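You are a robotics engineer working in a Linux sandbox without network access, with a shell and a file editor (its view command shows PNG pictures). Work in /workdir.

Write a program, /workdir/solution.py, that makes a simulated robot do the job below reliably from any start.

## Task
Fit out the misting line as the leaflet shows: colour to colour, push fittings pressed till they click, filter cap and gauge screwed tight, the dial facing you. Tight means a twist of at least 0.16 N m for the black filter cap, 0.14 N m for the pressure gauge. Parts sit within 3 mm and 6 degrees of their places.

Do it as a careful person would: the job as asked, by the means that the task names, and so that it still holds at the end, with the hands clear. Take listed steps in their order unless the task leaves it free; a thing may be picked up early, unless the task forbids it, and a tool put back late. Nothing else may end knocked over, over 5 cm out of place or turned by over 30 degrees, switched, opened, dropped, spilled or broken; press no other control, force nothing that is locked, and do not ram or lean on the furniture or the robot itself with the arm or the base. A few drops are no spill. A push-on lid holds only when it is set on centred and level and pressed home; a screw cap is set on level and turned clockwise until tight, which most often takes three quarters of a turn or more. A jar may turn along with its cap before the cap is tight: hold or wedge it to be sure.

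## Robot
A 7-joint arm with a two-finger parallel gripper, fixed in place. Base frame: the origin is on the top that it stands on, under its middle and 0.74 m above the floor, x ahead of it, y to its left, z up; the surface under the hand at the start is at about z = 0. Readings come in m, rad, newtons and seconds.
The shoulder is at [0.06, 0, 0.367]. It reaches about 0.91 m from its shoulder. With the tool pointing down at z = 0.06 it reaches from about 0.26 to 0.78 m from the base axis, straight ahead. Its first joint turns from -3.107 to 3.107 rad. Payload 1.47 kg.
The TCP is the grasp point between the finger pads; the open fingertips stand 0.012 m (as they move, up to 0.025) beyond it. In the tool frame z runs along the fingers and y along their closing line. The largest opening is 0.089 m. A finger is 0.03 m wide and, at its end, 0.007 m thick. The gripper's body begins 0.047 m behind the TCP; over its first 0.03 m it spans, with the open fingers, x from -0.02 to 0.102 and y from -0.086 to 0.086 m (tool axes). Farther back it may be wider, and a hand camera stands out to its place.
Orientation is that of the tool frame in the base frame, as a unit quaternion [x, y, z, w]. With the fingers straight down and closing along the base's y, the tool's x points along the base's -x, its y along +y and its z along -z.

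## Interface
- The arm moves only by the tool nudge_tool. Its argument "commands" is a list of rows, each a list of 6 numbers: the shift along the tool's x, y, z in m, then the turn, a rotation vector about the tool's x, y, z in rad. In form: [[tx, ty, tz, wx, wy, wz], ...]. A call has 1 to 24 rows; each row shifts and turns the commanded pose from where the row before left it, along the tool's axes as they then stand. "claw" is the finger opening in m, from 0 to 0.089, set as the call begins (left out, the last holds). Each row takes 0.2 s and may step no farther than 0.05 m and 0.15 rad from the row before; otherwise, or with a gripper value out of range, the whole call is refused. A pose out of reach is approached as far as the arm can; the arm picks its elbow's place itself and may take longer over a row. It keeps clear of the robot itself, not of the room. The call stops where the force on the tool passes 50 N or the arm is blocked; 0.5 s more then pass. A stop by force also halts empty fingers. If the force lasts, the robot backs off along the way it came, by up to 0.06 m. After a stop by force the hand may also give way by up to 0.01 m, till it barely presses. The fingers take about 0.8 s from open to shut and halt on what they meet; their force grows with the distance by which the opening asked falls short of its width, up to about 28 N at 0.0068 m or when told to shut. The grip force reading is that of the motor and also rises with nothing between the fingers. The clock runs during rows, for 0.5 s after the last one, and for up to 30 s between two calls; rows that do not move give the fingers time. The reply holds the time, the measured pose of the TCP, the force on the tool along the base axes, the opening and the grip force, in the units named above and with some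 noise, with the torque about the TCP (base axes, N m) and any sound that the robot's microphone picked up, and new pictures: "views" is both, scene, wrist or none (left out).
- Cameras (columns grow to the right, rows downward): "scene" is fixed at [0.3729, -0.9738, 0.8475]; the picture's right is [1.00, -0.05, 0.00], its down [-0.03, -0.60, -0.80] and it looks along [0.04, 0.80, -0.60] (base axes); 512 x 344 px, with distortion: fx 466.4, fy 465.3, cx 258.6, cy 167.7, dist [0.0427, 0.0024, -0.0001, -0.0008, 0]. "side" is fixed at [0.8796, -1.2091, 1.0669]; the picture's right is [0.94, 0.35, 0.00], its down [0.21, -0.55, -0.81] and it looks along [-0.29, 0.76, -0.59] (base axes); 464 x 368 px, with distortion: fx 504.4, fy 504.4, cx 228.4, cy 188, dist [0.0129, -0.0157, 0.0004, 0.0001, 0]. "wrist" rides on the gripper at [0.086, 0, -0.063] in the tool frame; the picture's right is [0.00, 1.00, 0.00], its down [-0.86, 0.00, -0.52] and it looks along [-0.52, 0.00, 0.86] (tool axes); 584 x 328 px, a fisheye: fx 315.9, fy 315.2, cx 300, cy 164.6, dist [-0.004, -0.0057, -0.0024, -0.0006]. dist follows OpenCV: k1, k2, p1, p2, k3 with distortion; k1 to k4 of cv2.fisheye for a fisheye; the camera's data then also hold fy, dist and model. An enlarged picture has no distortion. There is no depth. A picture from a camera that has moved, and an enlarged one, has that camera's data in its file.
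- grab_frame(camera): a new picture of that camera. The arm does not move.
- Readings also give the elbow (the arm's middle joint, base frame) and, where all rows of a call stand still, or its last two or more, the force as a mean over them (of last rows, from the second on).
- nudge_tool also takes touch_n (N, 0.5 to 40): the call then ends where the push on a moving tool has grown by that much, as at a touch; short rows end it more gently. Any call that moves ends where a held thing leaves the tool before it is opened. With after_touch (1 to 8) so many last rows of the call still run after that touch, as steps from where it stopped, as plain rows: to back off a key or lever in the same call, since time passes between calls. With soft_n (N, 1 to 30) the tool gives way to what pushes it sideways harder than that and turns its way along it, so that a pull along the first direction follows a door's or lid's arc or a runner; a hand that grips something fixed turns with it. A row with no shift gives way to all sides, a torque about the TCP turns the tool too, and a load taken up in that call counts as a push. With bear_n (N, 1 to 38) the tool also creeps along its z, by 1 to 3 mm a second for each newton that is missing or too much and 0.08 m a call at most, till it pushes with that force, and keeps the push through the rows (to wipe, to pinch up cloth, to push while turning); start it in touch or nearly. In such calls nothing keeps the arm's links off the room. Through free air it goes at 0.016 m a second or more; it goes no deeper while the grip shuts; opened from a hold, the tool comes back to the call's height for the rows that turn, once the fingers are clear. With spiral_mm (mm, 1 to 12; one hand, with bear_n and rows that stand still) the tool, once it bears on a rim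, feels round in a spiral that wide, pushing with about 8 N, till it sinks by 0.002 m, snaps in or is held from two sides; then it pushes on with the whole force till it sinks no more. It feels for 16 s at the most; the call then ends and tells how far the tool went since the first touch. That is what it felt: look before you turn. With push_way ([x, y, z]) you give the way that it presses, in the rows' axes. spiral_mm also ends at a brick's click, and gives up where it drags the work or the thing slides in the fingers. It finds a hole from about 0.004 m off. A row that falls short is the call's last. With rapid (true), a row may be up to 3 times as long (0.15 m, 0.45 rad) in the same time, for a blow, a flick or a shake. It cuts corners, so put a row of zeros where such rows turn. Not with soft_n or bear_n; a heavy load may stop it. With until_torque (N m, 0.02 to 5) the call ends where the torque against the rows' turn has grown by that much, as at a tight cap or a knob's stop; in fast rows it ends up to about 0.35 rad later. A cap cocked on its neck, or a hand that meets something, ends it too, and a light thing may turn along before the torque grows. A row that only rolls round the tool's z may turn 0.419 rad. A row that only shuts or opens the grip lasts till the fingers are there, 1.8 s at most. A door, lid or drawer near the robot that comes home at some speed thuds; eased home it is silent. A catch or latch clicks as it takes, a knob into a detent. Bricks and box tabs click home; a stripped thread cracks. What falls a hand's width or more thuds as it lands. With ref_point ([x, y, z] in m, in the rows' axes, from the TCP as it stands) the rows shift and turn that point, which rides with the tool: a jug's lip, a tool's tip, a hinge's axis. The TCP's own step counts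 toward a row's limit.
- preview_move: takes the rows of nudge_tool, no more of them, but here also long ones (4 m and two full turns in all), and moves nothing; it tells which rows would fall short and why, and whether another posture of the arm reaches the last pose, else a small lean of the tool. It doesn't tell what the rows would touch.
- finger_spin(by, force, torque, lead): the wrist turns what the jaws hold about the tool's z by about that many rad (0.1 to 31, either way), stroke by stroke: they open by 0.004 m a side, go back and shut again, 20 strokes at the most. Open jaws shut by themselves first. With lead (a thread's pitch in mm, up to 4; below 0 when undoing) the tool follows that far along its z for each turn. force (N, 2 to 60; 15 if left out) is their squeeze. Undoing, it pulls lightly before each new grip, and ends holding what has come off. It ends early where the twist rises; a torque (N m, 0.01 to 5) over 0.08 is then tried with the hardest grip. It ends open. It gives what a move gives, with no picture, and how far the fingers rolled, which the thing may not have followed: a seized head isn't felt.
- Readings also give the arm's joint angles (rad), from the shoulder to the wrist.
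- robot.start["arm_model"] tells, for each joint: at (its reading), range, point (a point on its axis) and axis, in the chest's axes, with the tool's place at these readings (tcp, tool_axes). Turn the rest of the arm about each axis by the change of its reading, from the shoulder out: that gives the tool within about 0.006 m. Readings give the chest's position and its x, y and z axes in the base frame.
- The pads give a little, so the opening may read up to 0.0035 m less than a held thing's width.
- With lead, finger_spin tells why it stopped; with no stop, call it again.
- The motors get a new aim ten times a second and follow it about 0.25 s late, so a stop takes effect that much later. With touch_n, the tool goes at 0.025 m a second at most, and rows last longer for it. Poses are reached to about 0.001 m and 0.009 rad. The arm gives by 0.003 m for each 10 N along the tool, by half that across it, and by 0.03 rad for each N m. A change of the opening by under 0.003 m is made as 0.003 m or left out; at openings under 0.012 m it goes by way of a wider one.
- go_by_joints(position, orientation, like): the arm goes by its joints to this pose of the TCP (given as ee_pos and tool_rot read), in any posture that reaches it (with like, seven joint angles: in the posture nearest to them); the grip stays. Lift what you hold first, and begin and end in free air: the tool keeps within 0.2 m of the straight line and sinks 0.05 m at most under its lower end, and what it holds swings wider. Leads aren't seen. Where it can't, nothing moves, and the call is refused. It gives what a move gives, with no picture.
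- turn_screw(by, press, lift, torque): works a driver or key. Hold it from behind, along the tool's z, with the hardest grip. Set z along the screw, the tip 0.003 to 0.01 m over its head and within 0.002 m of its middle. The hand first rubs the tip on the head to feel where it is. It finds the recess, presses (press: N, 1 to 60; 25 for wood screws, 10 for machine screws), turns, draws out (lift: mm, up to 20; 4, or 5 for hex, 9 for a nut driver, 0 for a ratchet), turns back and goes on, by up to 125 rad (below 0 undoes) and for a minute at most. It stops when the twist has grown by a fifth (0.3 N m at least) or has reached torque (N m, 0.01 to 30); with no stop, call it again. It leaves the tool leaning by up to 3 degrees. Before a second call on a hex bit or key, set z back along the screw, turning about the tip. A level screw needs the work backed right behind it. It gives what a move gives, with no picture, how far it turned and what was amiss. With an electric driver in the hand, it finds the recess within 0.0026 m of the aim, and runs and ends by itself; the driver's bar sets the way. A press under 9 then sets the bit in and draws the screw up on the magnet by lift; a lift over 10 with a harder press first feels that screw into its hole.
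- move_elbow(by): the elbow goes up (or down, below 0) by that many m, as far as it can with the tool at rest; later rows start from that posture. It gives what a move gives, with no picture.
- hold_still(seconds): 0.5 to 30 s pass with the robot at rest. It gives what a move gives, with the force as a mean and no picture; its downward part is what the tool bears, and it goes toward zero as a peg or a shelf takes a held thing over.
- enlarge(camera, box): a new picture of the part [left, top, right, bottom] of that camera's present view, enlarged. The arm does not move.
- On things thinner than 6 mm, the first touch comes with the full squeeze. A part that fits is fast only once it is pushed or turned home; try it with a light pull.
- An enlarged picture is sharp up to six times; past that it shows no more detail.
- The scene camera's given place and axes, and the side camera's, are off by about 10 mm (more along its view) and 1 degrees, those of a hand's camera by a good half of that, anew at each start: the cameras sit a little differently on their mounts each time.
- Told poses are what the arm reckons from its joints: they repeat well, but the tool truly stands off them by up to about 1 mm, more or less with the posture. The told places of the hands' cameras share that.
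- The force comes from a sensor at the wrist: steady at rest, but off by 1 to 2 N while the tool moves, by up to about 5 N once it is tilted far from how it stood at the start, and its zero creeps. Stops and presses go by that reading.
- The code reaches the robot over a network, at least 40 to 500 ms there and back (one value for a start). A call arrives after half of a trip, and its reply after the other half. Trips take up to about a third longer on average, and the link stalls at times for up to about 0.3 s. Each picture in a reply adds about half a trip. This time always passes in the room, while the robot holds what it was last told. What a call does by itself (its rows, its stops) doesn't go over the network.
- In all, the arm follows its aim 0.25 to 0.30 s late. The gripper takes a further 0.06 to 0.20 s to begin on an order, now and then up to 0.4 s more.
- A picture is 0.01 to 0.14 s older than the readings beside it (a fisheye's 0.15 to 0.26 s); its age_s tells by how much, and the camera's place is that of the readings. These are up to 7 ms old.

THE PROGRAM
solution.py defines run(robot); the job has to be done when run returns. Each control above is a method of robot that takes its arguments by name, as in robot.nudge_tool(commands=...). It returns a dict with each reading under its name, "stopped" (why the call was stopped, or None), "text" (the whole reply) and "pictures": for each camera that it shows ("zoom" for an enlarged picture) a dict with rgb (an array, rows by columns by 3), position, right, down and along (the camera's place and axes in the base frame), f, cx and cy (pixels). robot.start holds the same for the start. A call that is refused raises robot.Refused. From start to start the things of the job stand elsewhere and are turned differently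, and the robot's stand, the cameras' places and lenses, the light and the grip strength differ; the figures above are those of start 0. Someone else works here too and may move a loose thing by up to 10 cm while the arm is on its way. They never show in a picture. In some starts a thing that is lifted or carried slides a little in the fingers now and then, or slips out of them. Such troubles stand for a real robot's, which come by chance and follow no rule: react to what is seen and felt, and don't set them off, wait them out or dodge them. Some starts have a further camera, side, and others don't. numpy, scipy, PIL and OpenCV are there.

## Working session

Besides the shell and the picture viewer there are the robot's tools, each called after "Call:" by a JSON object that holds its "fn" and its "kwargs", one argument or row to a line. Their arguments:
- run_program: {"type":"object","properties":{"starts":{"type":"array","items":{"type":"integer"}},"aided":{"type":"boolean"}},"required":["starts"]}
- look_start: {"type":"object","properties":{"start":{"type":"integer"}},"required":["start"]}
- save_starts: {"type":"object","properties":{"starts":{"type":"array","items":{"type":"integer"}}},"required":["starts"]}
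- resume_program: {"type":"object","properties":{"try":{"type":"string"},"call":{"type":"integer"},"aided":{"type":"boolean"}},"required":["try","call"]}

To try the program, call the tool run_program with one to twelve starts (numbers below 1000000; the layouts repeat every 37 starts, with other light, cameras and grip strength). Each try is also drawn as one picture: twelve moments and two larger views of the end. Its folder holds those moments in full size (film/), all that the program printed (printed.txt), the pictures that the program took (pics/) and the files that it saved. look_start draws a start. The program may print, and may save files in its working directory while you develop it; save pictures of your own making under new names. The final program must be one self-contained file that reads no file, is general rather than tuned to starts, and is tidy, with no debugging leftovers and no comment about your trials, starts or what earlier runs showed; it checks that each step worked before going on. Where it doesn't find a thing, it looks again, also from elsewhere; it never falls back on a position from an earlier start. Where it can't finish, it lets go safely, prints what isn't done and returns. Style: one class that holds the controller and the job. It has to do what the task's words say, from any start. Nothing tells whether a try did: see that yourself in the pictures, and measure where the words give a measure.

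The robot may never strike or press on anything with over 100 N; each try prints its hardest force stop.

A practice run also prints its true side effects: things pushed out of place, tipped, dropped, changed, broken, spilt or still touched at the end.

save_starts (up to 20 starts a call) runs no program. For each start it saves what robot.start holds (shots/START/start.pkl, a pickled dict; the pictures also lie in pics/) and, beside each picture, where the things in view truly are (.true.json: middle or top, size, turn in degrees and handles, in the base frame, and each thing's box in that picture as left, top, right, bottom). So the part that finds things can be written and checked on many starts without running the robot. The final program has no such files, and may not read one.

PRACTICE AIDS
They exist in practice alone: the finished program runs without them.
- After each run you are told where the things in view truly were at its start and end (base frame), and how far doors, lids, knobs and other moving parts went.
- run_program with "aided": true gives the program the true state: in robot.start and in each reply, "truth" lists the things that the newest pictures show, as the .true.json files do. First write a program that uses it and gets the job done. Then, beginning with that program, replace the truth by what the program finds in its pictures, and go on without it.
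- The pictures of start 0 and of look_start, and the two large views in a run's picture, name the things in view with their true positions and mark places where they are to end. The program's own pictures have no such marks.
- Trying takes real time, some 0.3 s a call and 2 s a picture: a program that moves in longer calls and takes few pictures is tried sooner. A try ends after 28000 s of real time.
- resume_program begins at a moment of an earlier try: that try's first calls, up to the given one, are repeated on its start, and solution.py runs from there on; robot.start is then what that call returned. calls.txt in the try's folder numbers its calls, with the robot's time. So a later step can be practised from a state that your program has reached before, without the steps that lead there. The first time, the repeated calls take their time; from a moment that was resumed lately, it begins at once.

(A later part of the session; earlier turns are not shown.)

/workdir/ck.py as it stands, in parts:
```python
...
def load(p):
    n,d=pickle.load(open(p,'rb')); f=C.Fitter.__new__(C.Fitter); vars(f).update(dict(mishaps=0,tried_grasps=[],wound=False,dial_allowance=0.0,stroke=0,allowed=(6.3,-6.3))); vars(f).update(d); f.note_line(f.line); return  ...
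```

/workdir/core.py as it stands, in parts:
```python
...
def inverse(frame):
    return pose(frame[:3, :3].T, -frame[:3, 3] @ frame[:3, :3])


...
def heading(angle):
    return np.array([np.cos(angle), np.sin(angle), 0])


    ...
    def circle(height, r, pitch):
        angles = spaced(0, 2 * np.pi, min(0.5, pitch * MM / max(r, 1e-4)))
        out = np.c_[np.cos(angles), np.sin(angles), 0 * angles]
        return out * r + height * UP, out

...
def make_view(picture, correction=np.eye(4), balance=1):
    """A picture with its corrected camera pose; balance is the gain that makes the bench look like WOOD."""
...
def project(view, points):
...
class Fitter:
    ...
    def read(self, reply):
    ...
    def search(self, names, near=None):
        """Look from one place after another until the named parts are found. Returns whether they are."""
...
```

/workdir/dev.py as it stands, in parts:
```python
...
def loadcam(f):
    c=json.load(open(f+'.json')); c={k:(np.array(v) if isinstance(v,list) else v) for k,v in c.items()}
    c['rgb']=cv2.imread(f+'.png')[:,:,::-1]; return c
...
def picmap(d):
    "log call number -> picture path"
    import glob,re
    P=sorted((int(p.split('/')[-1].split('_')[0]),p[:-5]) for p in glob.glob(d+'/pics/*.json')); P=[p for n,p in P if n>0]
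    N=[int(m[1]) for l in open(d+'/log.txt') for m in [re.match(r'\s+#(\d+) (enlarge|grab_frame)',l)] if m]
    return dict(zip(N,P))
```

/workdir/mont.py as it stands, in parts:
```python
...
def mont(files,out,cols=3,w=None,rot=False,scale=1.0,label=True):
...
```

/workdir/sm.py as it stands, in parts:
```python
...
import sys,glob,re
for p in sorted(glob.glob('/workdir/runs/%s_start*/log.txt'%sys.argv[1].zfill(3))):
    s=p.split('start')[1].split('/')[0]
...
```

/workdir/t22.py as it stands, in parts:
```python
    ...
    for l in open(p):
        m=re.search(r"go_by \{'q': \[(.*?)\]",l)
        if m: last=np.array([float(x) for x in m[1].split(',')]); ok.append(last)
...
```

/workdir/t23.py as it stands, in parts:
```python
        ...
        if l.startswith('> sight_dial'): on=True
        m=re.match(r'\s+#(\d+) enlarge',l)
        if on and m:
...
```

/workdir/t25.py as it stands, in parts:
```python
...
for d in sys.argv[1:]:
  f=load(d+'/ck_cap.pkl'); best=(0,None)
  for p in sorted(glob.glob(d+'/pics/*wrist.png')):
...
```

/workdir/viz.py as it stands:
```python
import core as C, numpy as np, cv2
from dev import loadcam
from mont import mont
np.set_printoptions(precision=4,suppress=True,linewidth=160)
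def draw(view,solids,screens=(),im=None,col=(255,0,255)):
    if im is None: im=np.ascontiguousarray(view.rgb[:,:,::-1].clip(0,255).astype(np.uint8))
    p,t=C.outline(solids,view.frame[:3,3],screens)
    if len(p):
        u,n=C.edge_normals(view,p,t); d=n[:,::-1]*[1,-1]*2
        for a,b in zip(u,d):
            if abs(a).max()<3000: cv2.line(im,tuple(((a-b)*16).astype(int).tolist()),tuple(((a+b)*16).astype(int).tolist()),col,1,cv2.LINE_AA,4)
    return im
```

View /workdir/v/a.png

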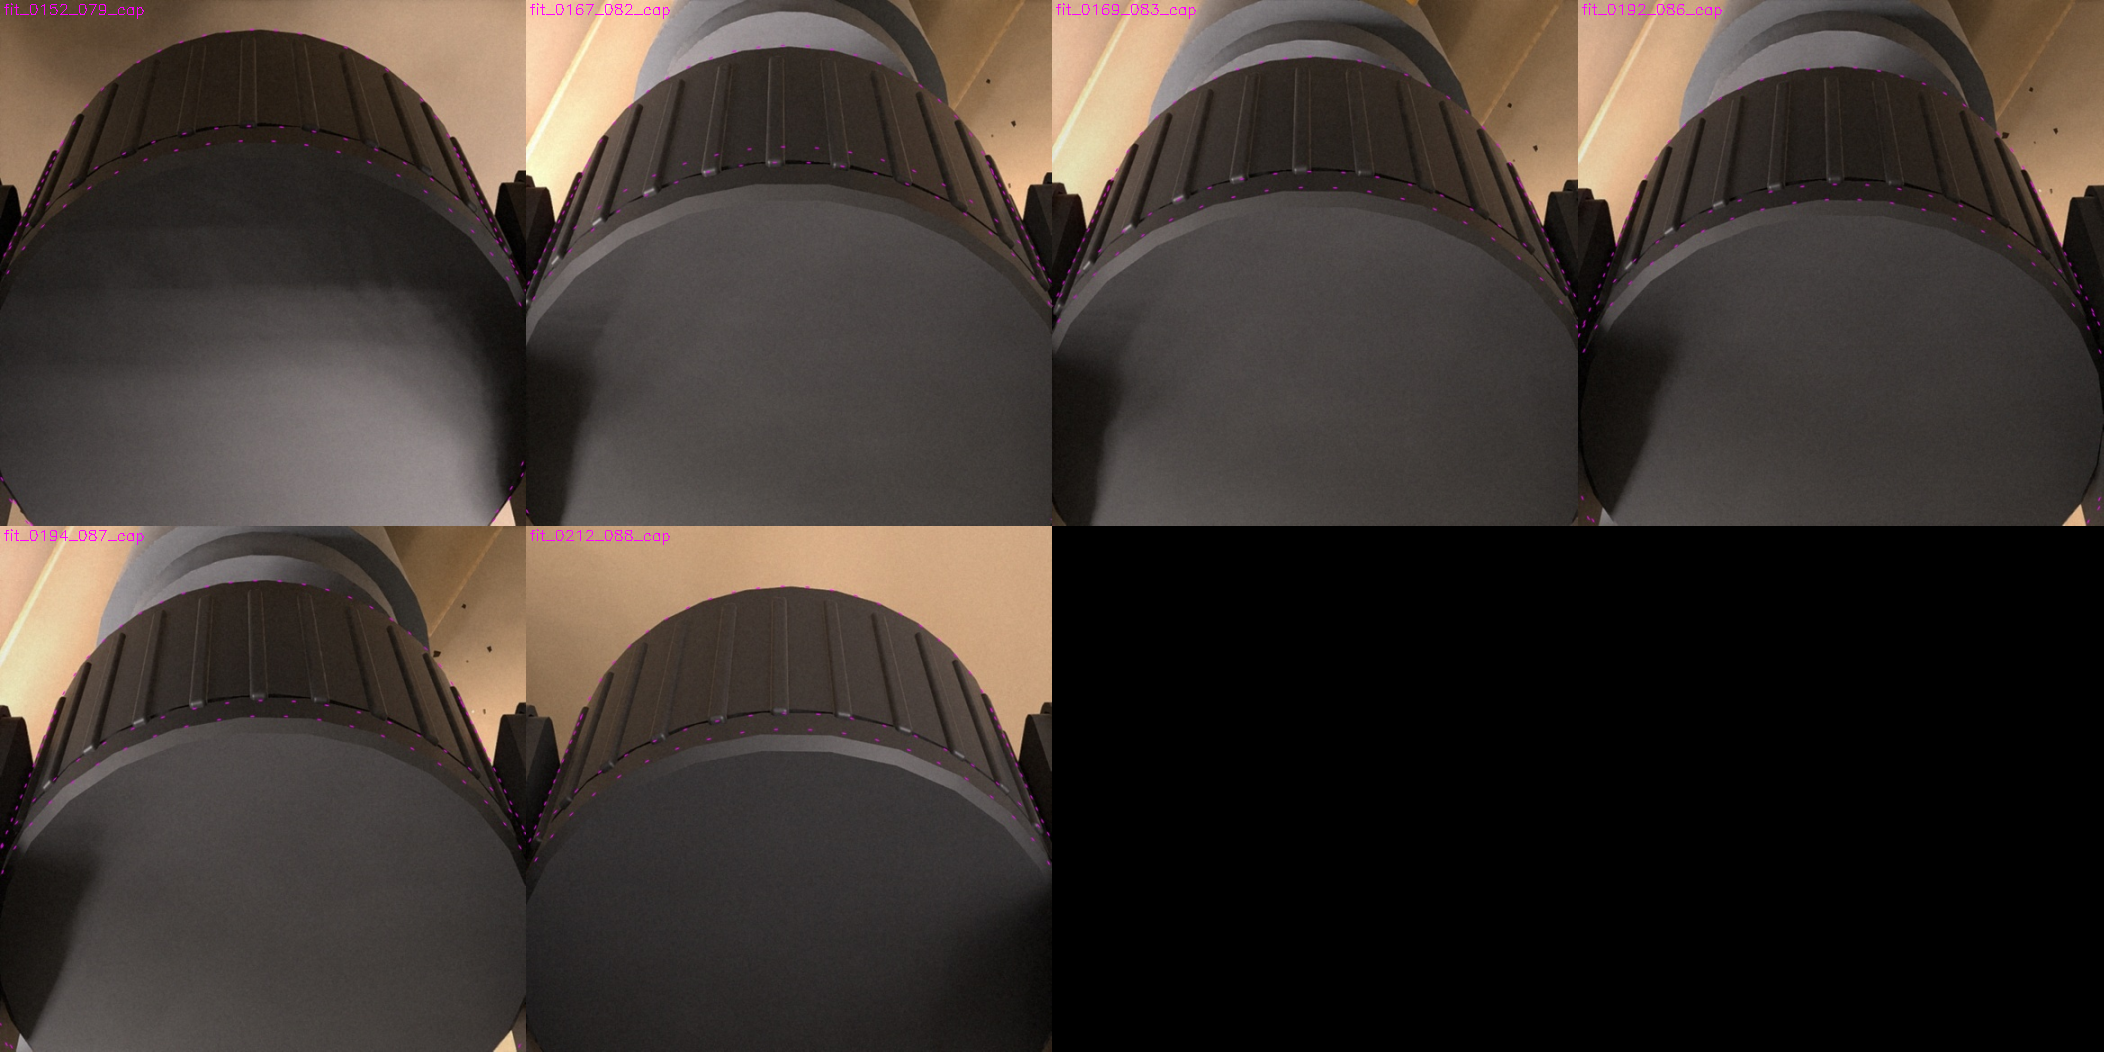

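```bash
cd /workdir && cat > t27.py <<'E'
import sys,re,glob; from ck import *; from core import *; from dev import loadcam,picmap; from mont import mont
ims=[]
for d in sys.argv[1:]:
    f=load(d+'/ck_cap.pkl'); P=picmap(d); L=open(d+'/log.txt').read().split('\n')
    i=L.index('> pick cap'); j=next(k for k in range(i,len(L)) if "'claw': 0.0," in L[k])
    fit=[l for l in L[i:j] if 'fit cap' in l][-1]; pos=np.array(re.search(r'\[(.*?)\]',fit)[1].split(),float)*MM
    t0=np.array(re.search(r'\} \[(.*?)\]',L[j])[1].split(),float)*MM
    n=int(next(re.match(r'\s+#(\d+) enl',l)[1] for l in L[j:] if 'enlarge' in l))
    c=loadcam(P[n]); v=make_view(c,f.correction); tool=v.told@inverse(f.mount); pos[2]=0; pos=pos+tool[:3,3]-t0
    im=np.ascontiguousarray(np.clip(255*(c['rgb'][:,:,::-1]/255.)**0.5,0,255).astype(np.uint8)); im=cv2.resize(im,None,fx=1.7,fy=1.7,interpolation=cv2.INTER_CUBIC)
    for (z,r),col in zip([(0,28),(28,28),(31,28),(32,27)],[(255,0,255),(0,255,0),(0,0,255),(255,255,0)]):
        for a in np.arange(0,6.28,0.07):
            q=project(v,pos+(r*heading(a)+z*UP)*MM); cv2.circle(im,tuple((q*1.7+0.35).round().astype(int)),1,col,-1)
    ims.append(im)
mont(ims,'v/a.png',2)
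E
python3 t27.py runs/031_start{21,12,1,19}
```

```text
(no output)
```

View /workdir/v/a.png

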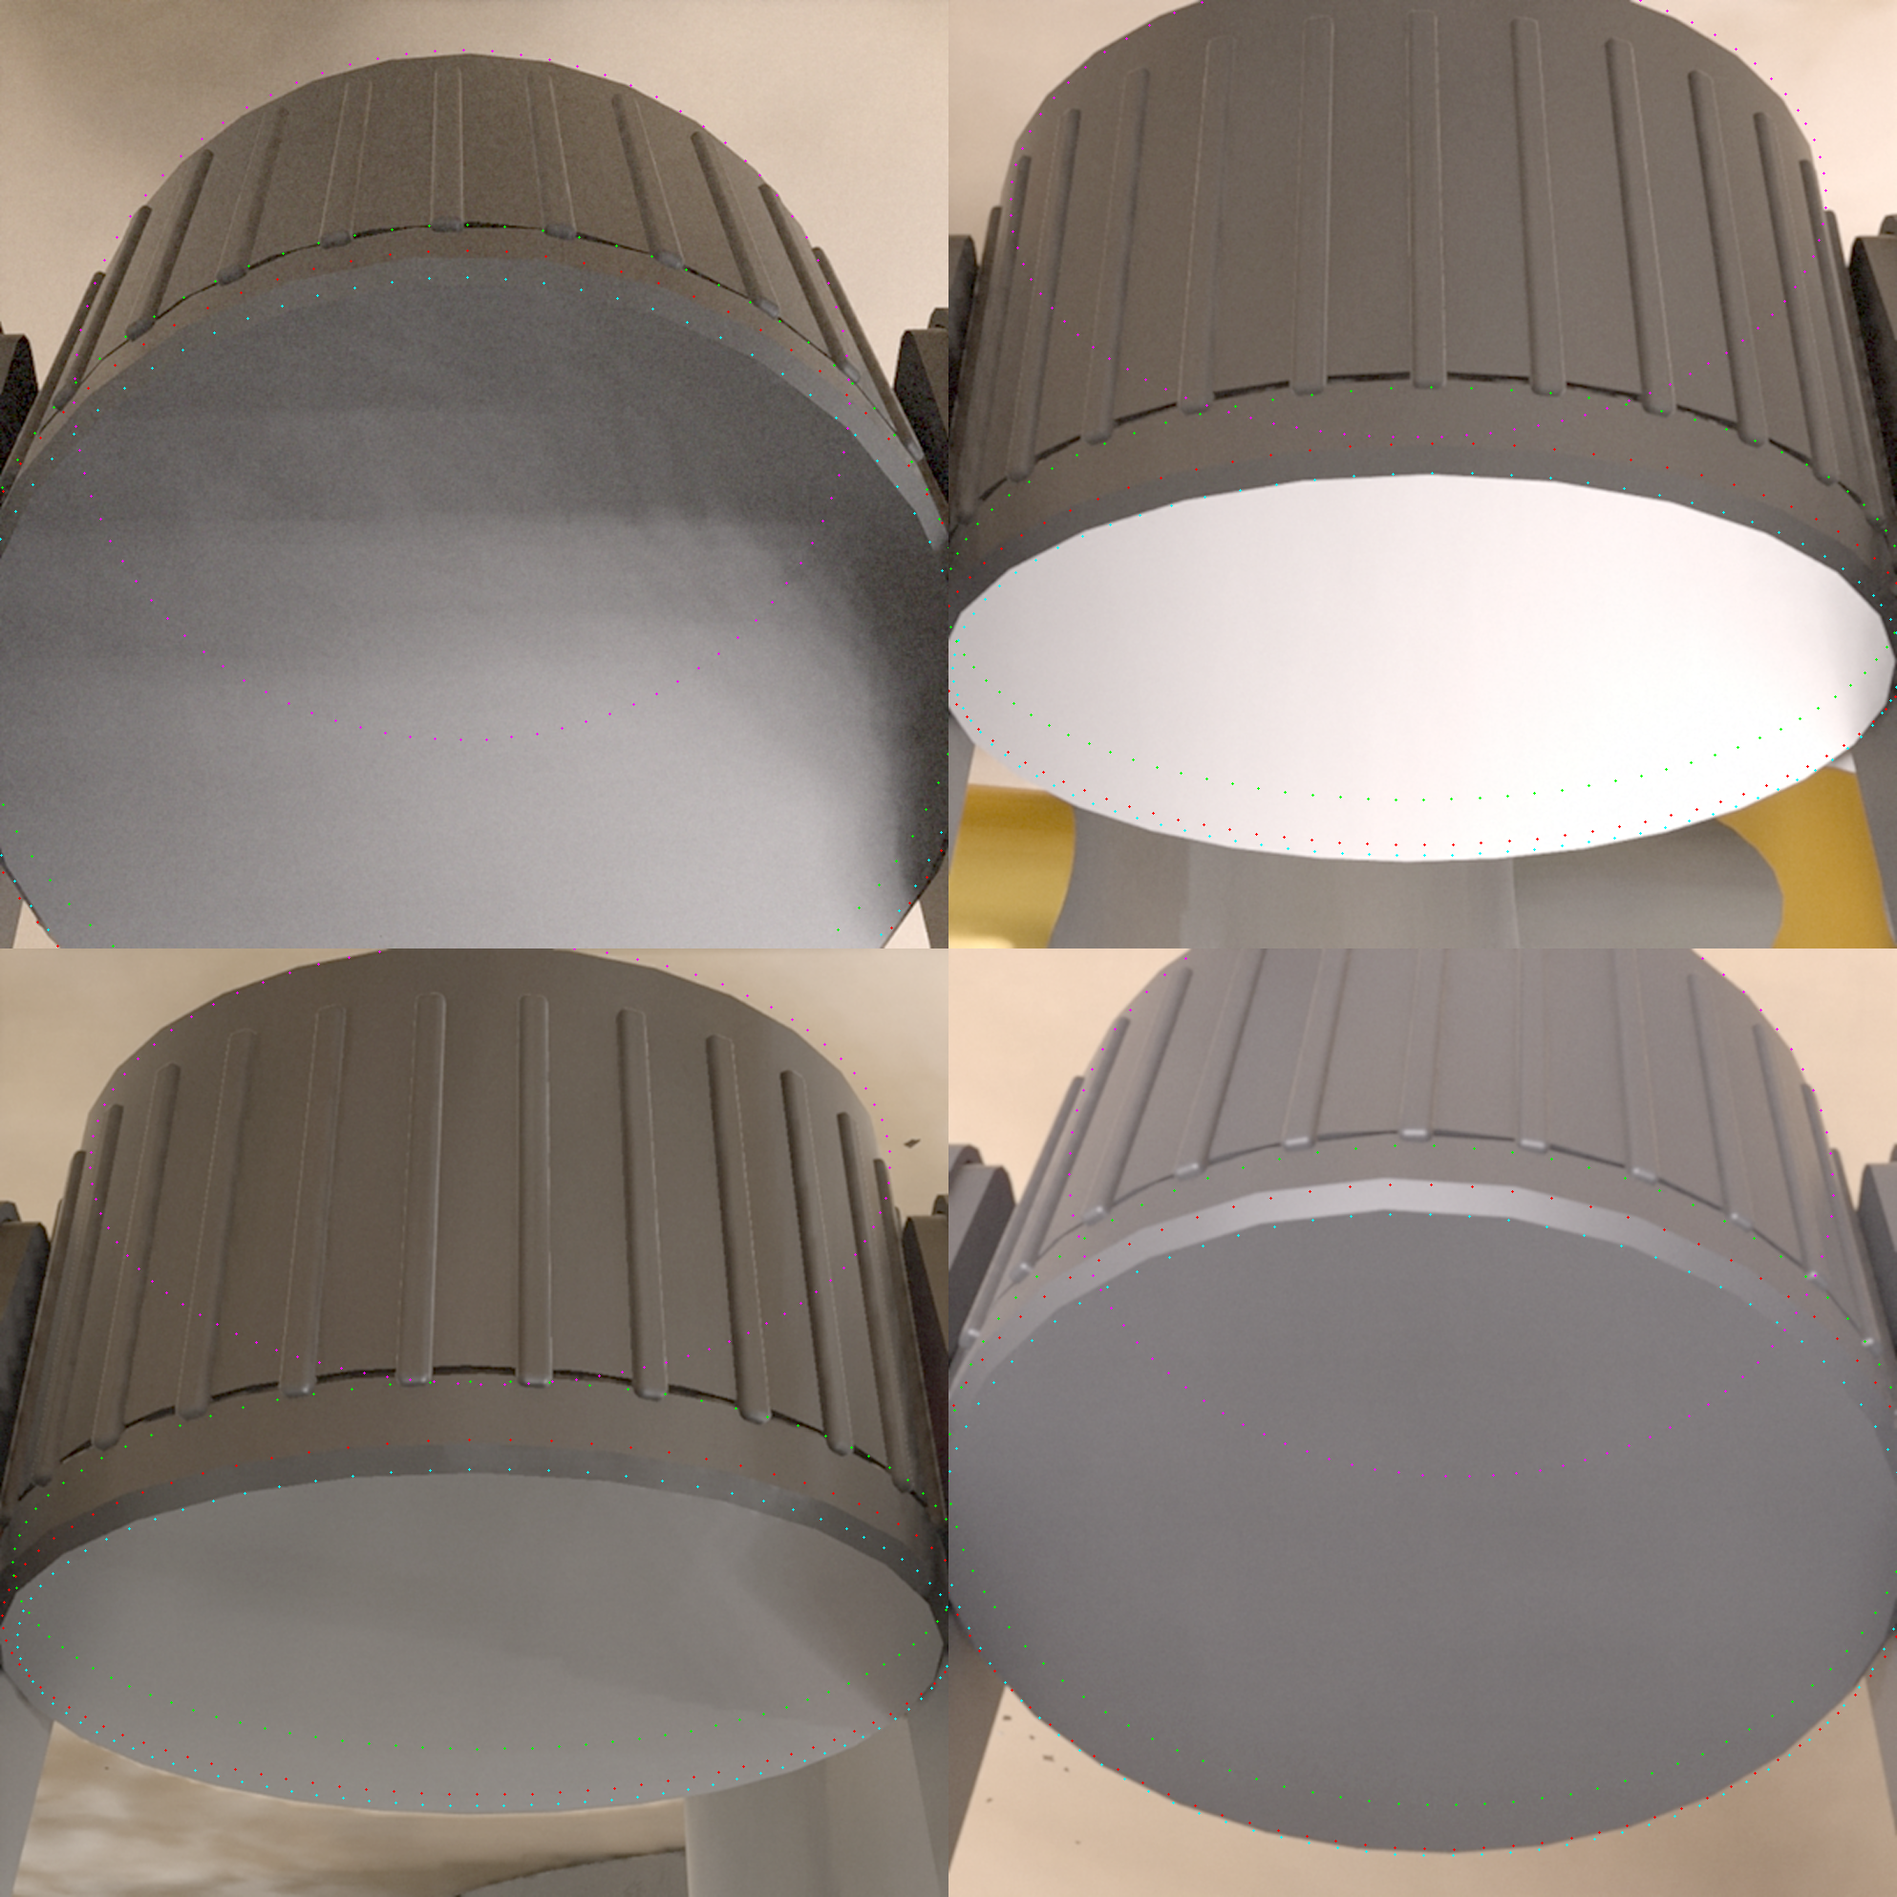

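```bash
cd /workdir && python3 lv.py 031 19 'passed its limit' -22 | cut -c1-200; python3 lv.py 031 19 'passed its limit' 8 | cut -c1-200; echo; python3 lv.py 031 35 '> fit bung' 50 | cut -c1-170
```

```text
#1238 n {t2,[0,0,14.6]} [ 511.2 -181.8 244. ] F [0.4,0.9,1.6] op 0.0 STOP
#1239 n {[0,0,1]} [ 511.4 -181.9 244. ] F [0.13,0.86,3.12] op 0.0
#1240 n {[0,0,1]} [ 511.2 -182.2 244. ] F [0.2,1.16,4.92] op 0.0
#1241 n {[0.1,0,1]} [ 511.9 -182.1 244. ] F [-1.06,1.33,6.78] op 0.0
#1242 n {[0.2,-0.1,1]} [ 511.8 -181.9 244. ] F [-0.44,1.05,7.95] op 0.0
#1243 n {[0.1,-0.1,1]} [ 511.9 -181.8 244. ] F [-1.05,1.2,9.57] op 0.0
#1244 n {[0.2,-0.2,1]} [ 512.2 -181.8 243.9] F [-1.53,1.43,11.13] op 0.0
#1245 n {[0.2,-0.2,1]} [ 512.1 -181.9 243.9] F [-1.19,2.09,12.69] op 0.0
#1246 n {[0.3,-0.1,1]} [ 512.3 -182.  243.9] F [-1.46,2.46,14.11] op 0.0
#1247 n {[0.4,-0.1,1]} [ 512.6 -181.7 243.8] F [-1.29,2.01,15.42] op 0.0
#1248 n {[0.3,-0.1,1]} [ 512.4 -181.7 243.8] F [-0.98,2.07,16.69] op 0.0
#1249 n {[0.3,-0.1,1]} [ 512.6 -181.7 243.8] F [-1.11,2.26,18.17] op 0.0
#1250 n {[0.3,-0.1,1]} [ 513.1 -181.6 243.7] F [-1.31,2.49,19.88] op 0.0
#1251 n {[0.4,-0.1,1]} [ 512.6 -181.4 243.5] F [-0.92,2.38,20.83] op 0.0
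#1252 n {[0.3,0,1]} [ 512.6 -181.3 243.5] F [-0.93,2.42,20.89] op 0.0
#1253 n {[0.3,0,1]} [ 512.6 -181.2 243.3] F [-0.94,2.41,22.47] op 0.0
#1254 n {[0.3,0,1]} [ 512.8 -181.2 243.1] F [-1.08,2.55,23.87] op 0.0
#1255 n {[0.3,0,1]} [ 513.1 -180.7 242.8] F [-0.88,2.2,24.88] op 0.0
#1256 n {[0.3,-0.1,1]} [ 513.1 -180.5 242.7] F [-0.75,2.17,26.15] op 0.0
#1257 n {[0.3,0,1]} [ 513.3 -180.5 242.6] F [-0.93,2.29,27.63] op 0.0
#1258 n {[0.3,-0.1,1]} [ 513.3 -180.5 242.6] F [-0.87,2.32,27.71] op 0.0
#1259 n {[0.3,0,1]} [ 511.4 -180.5 239.3] F [-0.8,0.7,3.2] op 0.0 STOP the force on the tool passed its l{heard: snap}
#1259 n {[0.3,0,1]} [ 511.4 -180.5 239.3] F [-0.8,0.7,3.2] op 0.0 STOP the force on the tool passed its l{heard: snap}
#1260 n {[0.1,-0.2,-0.6]} [ 511.9 -180.5 239.4] F [-0.06,0.75,1.66] op 0.0
#1261 n {[-0.2,0.1,-20]} [ 511.8 -180.5 259.4] F [0.6,0.8,0.7] op 0.0
RESULT green nozzle True
> withdraw
#1262 n {t10,[-1.2,0.7,-100]} [ 511.9 -180.4 359.9] F [0.4,0.6,1.1] op 0.0


> fit bung
> fetch bung
> pick bung
#503 n {claw: 0.03,[still]} [232.1 -99.7 130. ] F [-0.54,0.31,0.2] op36.7
#504 n {[0,-0.1,-60]} [ 232.2 -100.6 189.9] F [-0.6,0.7,0.1] op36.7
#505 J [ 196.3 -144.5 419.7] F [-0.5,0.4,0.4] op36.7
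#506 J [ 130.5 -158.2 186.2] F [-0.9,0.2,0.4] op36.7
#507 n {[-26.4,0.5,96]} [ 130.3 -158.5  87.1] F [-0.6,0.3,0.3] op36.7
fit bung m0.00 s0.00 [ 130.3 -145.3  0. ] [ 0.00 -0.00 1.  ]
fit bung m0.21 s0.21 [ 138. -148.9  5.2] [-0.02 -0.92 0.38]
! pick it is not where it was
! fetch it is not where it was
> search
> look_at 0.35
#510 n {[26.2,-0.4,-96.5]} [ 130.5 -158.2 186.8] F [-0.7,0.4,0.1] op36.7
#511 J [ 209. -157.4 426. ] F [-0.5,0.7,0.2] op36.7
#512 J [ 163.8 -122.6 251.7] F [-0.9,0.9,-0.4] op36.7
#513 n {[0.1,0.1,-0.3]} [ 163.5 -122.3 252.4] F [-0.6,0.9,-0.6] op36.7
> identify
fit bung m0.64 s0.43 [ 129.2 -146.   0. ] [ 0. -0. 1.]
> fetch bung
> examine bung
> look_at 0.24 0.45
#516 J [ 107.7 -159.7 178.8] F [-0.9,0.6,0.4] op36.7
#517 n {[-2,0,20]} [ 107.8 -159.4 158.8] F [-0.4,0.7,0.3] op36.7
fit bung m0.89 s0.79 [ 129.5 -144.8  0. ] [0.  0.00 1.  ]
> look_at 0.24 0.45
#519 n {[1.9,0,-19.9]} [ 107.9 -159.5 178.4] F [-0.6,0.6,0.2] op36.7
#520 J [ 124.9 -163.4 178.4] F [-0.5,0.6,0.4] op36.7
#521 J [ 142.7 -166.  178.4] F [-0.5,0.4,0.5] op36.7
#522 n {[-1.5,-0.3,19.6]} [ 143.1 -166.5 159.6] F [-0.6,0.4,0.5] op36.7
fit bung m0.96 s0.94 [ 129.1 -145.   0. ] [-0.00 0.00 1.  ]
> pick bung
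#524 n {claw: 0.03,[still]} [ 143.2 -166.4 159.7] F [-0.56,0.52,0.37] op36.7
#525 n {[1.8,0,-19.9]} [ 143.1 -166.  179.2] F [-0.5,0.3,0.3] op36.7
#526 J [ 140.5 -345.6 251.4] F [-0.1,1.0,0.3] op36.7
#527 J [ 195.6 -443.8 372.2] F [0.3,1.5,0.2] op36.7
#528 J [ 294.6 -445.3 451.8] F [0.7,1.8,0.6] op36.7
#529 J [ 382.2 -376.3 436. ] F [1.2,1.7,1.2] op36.7
#530 J [ 392.1 -280.6 338.9] F [1.0,1.4,1.2] op36.7
#531 J [ 297.6 -198.  227.6] F [0.2,0.7,1.4] op36.7
#532 J [ 124.9 -161.  166.4] F [-0.7,0.6,0.5] op36.7
#533 n {[-21.9,-1,77.1]} [ 124.8 -160.3  85.6] F [-0.8,0.4,0.5] op36.7
fit bung m0.24 s0.23 [ 130.2 -145.7  0.7] [-0.01 -0.01 1.  ]
fit bung m0.28 s0.39 [ 149.4 -156.  11. ] [-0.99 0.04  0.  ]
! pick it is not where it was
! fetch it is not where it was
> search
> look_at 0.35
#536 n {[22,0.7,-76.9]} [ 124.4 -161.  166.1] F [-0.7,0.4,0.4] op36.7
```

```bash
cd /workdir && ls && wc -l src/*.py core.py && cat build.sh devrun.py ed.py
```

```text
__pycache__
build.sh
bun.py
cal0.pkl
cal1.pkl
cal2.pkl
ck.py
core.py
dev.py
devrun.py
dv.py
e1.py
e2.py
e3.py
e4.py
ed.py
ex.py
hi.py
k0.py
lv.py
mont.py
pics
runs
sc0.pkl
shots
sm.py
solution.py
src
src_025
src_026
start0
t1.py
t10.py
t11.py
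t12.py
t13.py
t14.py
t15.py
t16.py
t17.py
t18.py
t19.py
t2.py
t20.py
t21.py
t22.py
t23.py
t24.py
t25.py
t26.py
t27.py
t3.py
t4.py
t5.py
t6.py
t7.py
t8.py
t9.py
tq.py
tr.py
v
viz.py
   111 src/a_head.py
   147 src/b_solids.py
   174 src/c_models.py
   360 src/d_vision.py
   161 src/e_robot.py
   152 src/f_grasps.py
   896 src/g_fitter.py
  2001 core.py
  4002 total
#!/bin/bash
cd /workdir; python3 - <<'P'
import glob
open('core.py','w').write(''.join(open(f).read() for f in sorted(glob.glob('src/[a-z]_*.py'))).rstrip()+'\n')
P
"""dev wrapper: logging, checkpoints"""
import sys,time,pickle,os,traceback,glob,json
sys.path.insert(0,'/workdir')
import core as C, numpy as np, cv2
from viz import draw
np.set_printoptions(precision=4,suppress=True,linewidth=200)
NAMES={'filter screen':'screen','black filter cap':'cap','pressure gauge':'gauge','red tap knob':'knob','white bung':'bung'}
for c in C.COLOURS: NAMES.update({c+' riser':c+' riser',c+' check valve':c+' valve',c+' mist nozzle':c+' nozzle'})
LOG=open('log.txt','w',buffering=1)
T0=time.time()
def log(*a): print(*a,file=LOG)
SKIP=('stopped','text','clock','ee_pos','tool_rot','wrist_force','ft_torque','opening','gripper_force','joint angles','elbow',"joints allow a turn about the tool's z of",'chest position','chest axes','truth','pictures','arm_model','mean force')
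class Proxy:
    def __init__(s,robot,n=0): s.r=robot; s.start=robot.start; s.Refused=robot.Refused; s.n=n; s.truth={}; s.real=0; s.last=robot.start
    def __getattr__(s,k):
        f=getattr(s.r,k)
        def call(**a):
            t=time.time()
            try: r=f(**a)
            except s.Refused as e: log('   REFUSED',k,e,np.array(a.get('like',0)).round(2)); raise
            s.real+=time.time()-t; s.n+=1
            for x in r.get('truth',[]) or []: s.truth[NAMES.get(x['name'],x['name'])]=x
            if k in('enlarge','grab_frame'): log('  #%d %s %s'%(s.n,k,a.get('box','')))
            else:
                s.last=r
                o={q:v for q,v in a.items() if q not in('commands','position','orientation','like')}
                if 'like' in a: o['q']=r['joint angles']; o['dq']=float(abs(np.array(a['like'])-r['joint angles']).max().round(2))
                if 'commands' in a: o['sum']=(np.sum(a['commands'],0)*1000).round(1).tolist()
                if 'commands' in a and (abs(o['sum'][5])>100 or any(q.startswith('out of') for q in r)): o['j']=np.round(r['joint angles'],2).tolist(); o['allow']=r.get("joints allow a turn about the tool's z of")
                log('  #%d t%.0f %s'%(s.n,r['clock'],k[:5]),o,(np.array(r['ee_pos'])*1000).round(1),'F',r.get('mean force',r['wrist_force']),r['ft_torque'],'op',r['opening'],r['stopped'] or '',{q:v for q,v in r.items() if q not in SKIP and not q.startswith('stop')} or '')
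            return r
        return call
_best=C.best_fit
CUR=[None]; COUNT=[0]
def best_fit(shape,guesses,view,screens,*a,**k):
    f=_best(shape,guesses,view,screens,*a,**k); me=CUR[0]
    name=next((n for n,s in C.SHAPES.items() if s is shape),None) or '?'
    log('    fit',name,'m%.2f s%.2f'%(f.merit,f.support),(f.frame[:3,3]*1000).round(1),f.frame[:3,2].round(3))
    if f.merit>0.4 or len(guesses)<15:
        COUNT[0]+=1
        cv2.imwrite('fit_%04d_%03d_%s.jpg'%(me.robot.n,COUNT[0],name.replace(' ','_')),draw(view,C.placed(shape,f.frame),screens))
    return f
C.best_fit=best_fit
def traced(cls,names):
    for n in names:
        if not hasattr(cls,n): continue
        def mk(n,f):
            def g(s,*a,**k):
                t=time.time(); r0=s.robot.real
                log('>',n,*[x for x in a if isinstance(x,(str,float,int))])
                try: return f(s,*a,**k)
                except RuntimeError as e: log('!',n,e); raise
                finally:
                    d=time.time()-t
                    if d>3: log('<',n,'%.1fs (robot %.1fs)'%(d,s.robot.real-r0))
            return g
        setattr(cls,n,mk(n,getattr(cls,n)))
def save(f,tag):
    d={k:v for k,v in vars(f).items() if k not in('robot',)}
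    pickle.dump((f.robot.n,d),open('ck_%s.pkl'%tag.replace(' ','_'),'wb')); log('CHECKPOINT',tag,f.robot.n)
DEFAULTS=dict(mishaps=0,tried_grasps=[],wound=False,dial_allowance=0.0,stroke=0,allowed=(6.3,-6.3))
def make(robot,ck=None):
    if ck is None: f=C.Fitter(Proxy(robot))
    else:
        n,d=pickle.load(open(ck,'rb')); f=C.Fitter.__new__(C.Fitter); vars(f).update(DEFAULTS); vars(f).update(d); f.note_line(f.line); f.robot=Proxy(robot,n)
        if 'ee_pos' in robot.start: f.read(robot.start)
    CUR[0]=f; return f
def errors(f):
    out=[]
    for n,fr in f.places.items():
        if n in f.robot.truth:
            c=C.carry(fr,[0,0,C.length_of(n)/2]); out.append('%s %s'%(n,((c-f.robot.truth[n]['centre'])*1000).round(0).astype(int)))
    return '; '.join(out)
def full(robot,ck=None,first=None,last=None):
    traced(C.Fitter,'survey calibrate search scan identify look_at travel route examine fetch pick put_down present inspect sight_base layovers set_in push press hover grip regrip face_dial screw_in fasten fit withdraw sight_dial loosen sweep found_on_base'.split())
    f=make(robot,ck); fit=C.Fitter.fit; push=C.Fitter.push
    def push2(s,*a):
        r=push(s,*a)
        if s.held: log('= in %.1f'%(1000*(C.PARTS[s.held.name].travel-s.proud(s.held.name))),s.held.name,a[0])
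        return r
    C.Fitter.push=push2
    def fit2(s,name):
        if name=='screen': log('line',s.line[:3,3],np.degrees(C.bearing(s.line[:3,0])),'missing',[n for n in C.PARTS if n not in s.places],errors(s))
        if not ck or name!=first: save(s,name)
        ok=fit(s,name); log('RESULT',name,ok); return ok and name!=last
    C.Fitter.fit=fit2
    try:
        if ck:
            left=list(C.PARTS); left=left[left.index(first):]
            while left and f.fit(left[0]): left.pop(0)
            f.withdraw()
        else: left=f.work()
        print('LEFT',left[:1])
    except Exception: log(traceback.format_exc()); print(traceback.format_exc()[-400:]); save(f,'crash')
    print('real %.0f robot %.0f calls %d'%(time.time()-T0,f.robot.real,f.robot.n))
G='src/g_fitter.py'
def sub(old,new,path=G):
    s=open(path).read(); assert s.count(old)==1,(path,s.count(old),old); open(path,'w').write(s.replace(old,new))
def between(a,b,new,path=G):
    s=open(path).read(); i=s.index(a); j=s.index(b,i) if b else len(s); open(path,'w').write(s[:i]+new+s[j:])
```

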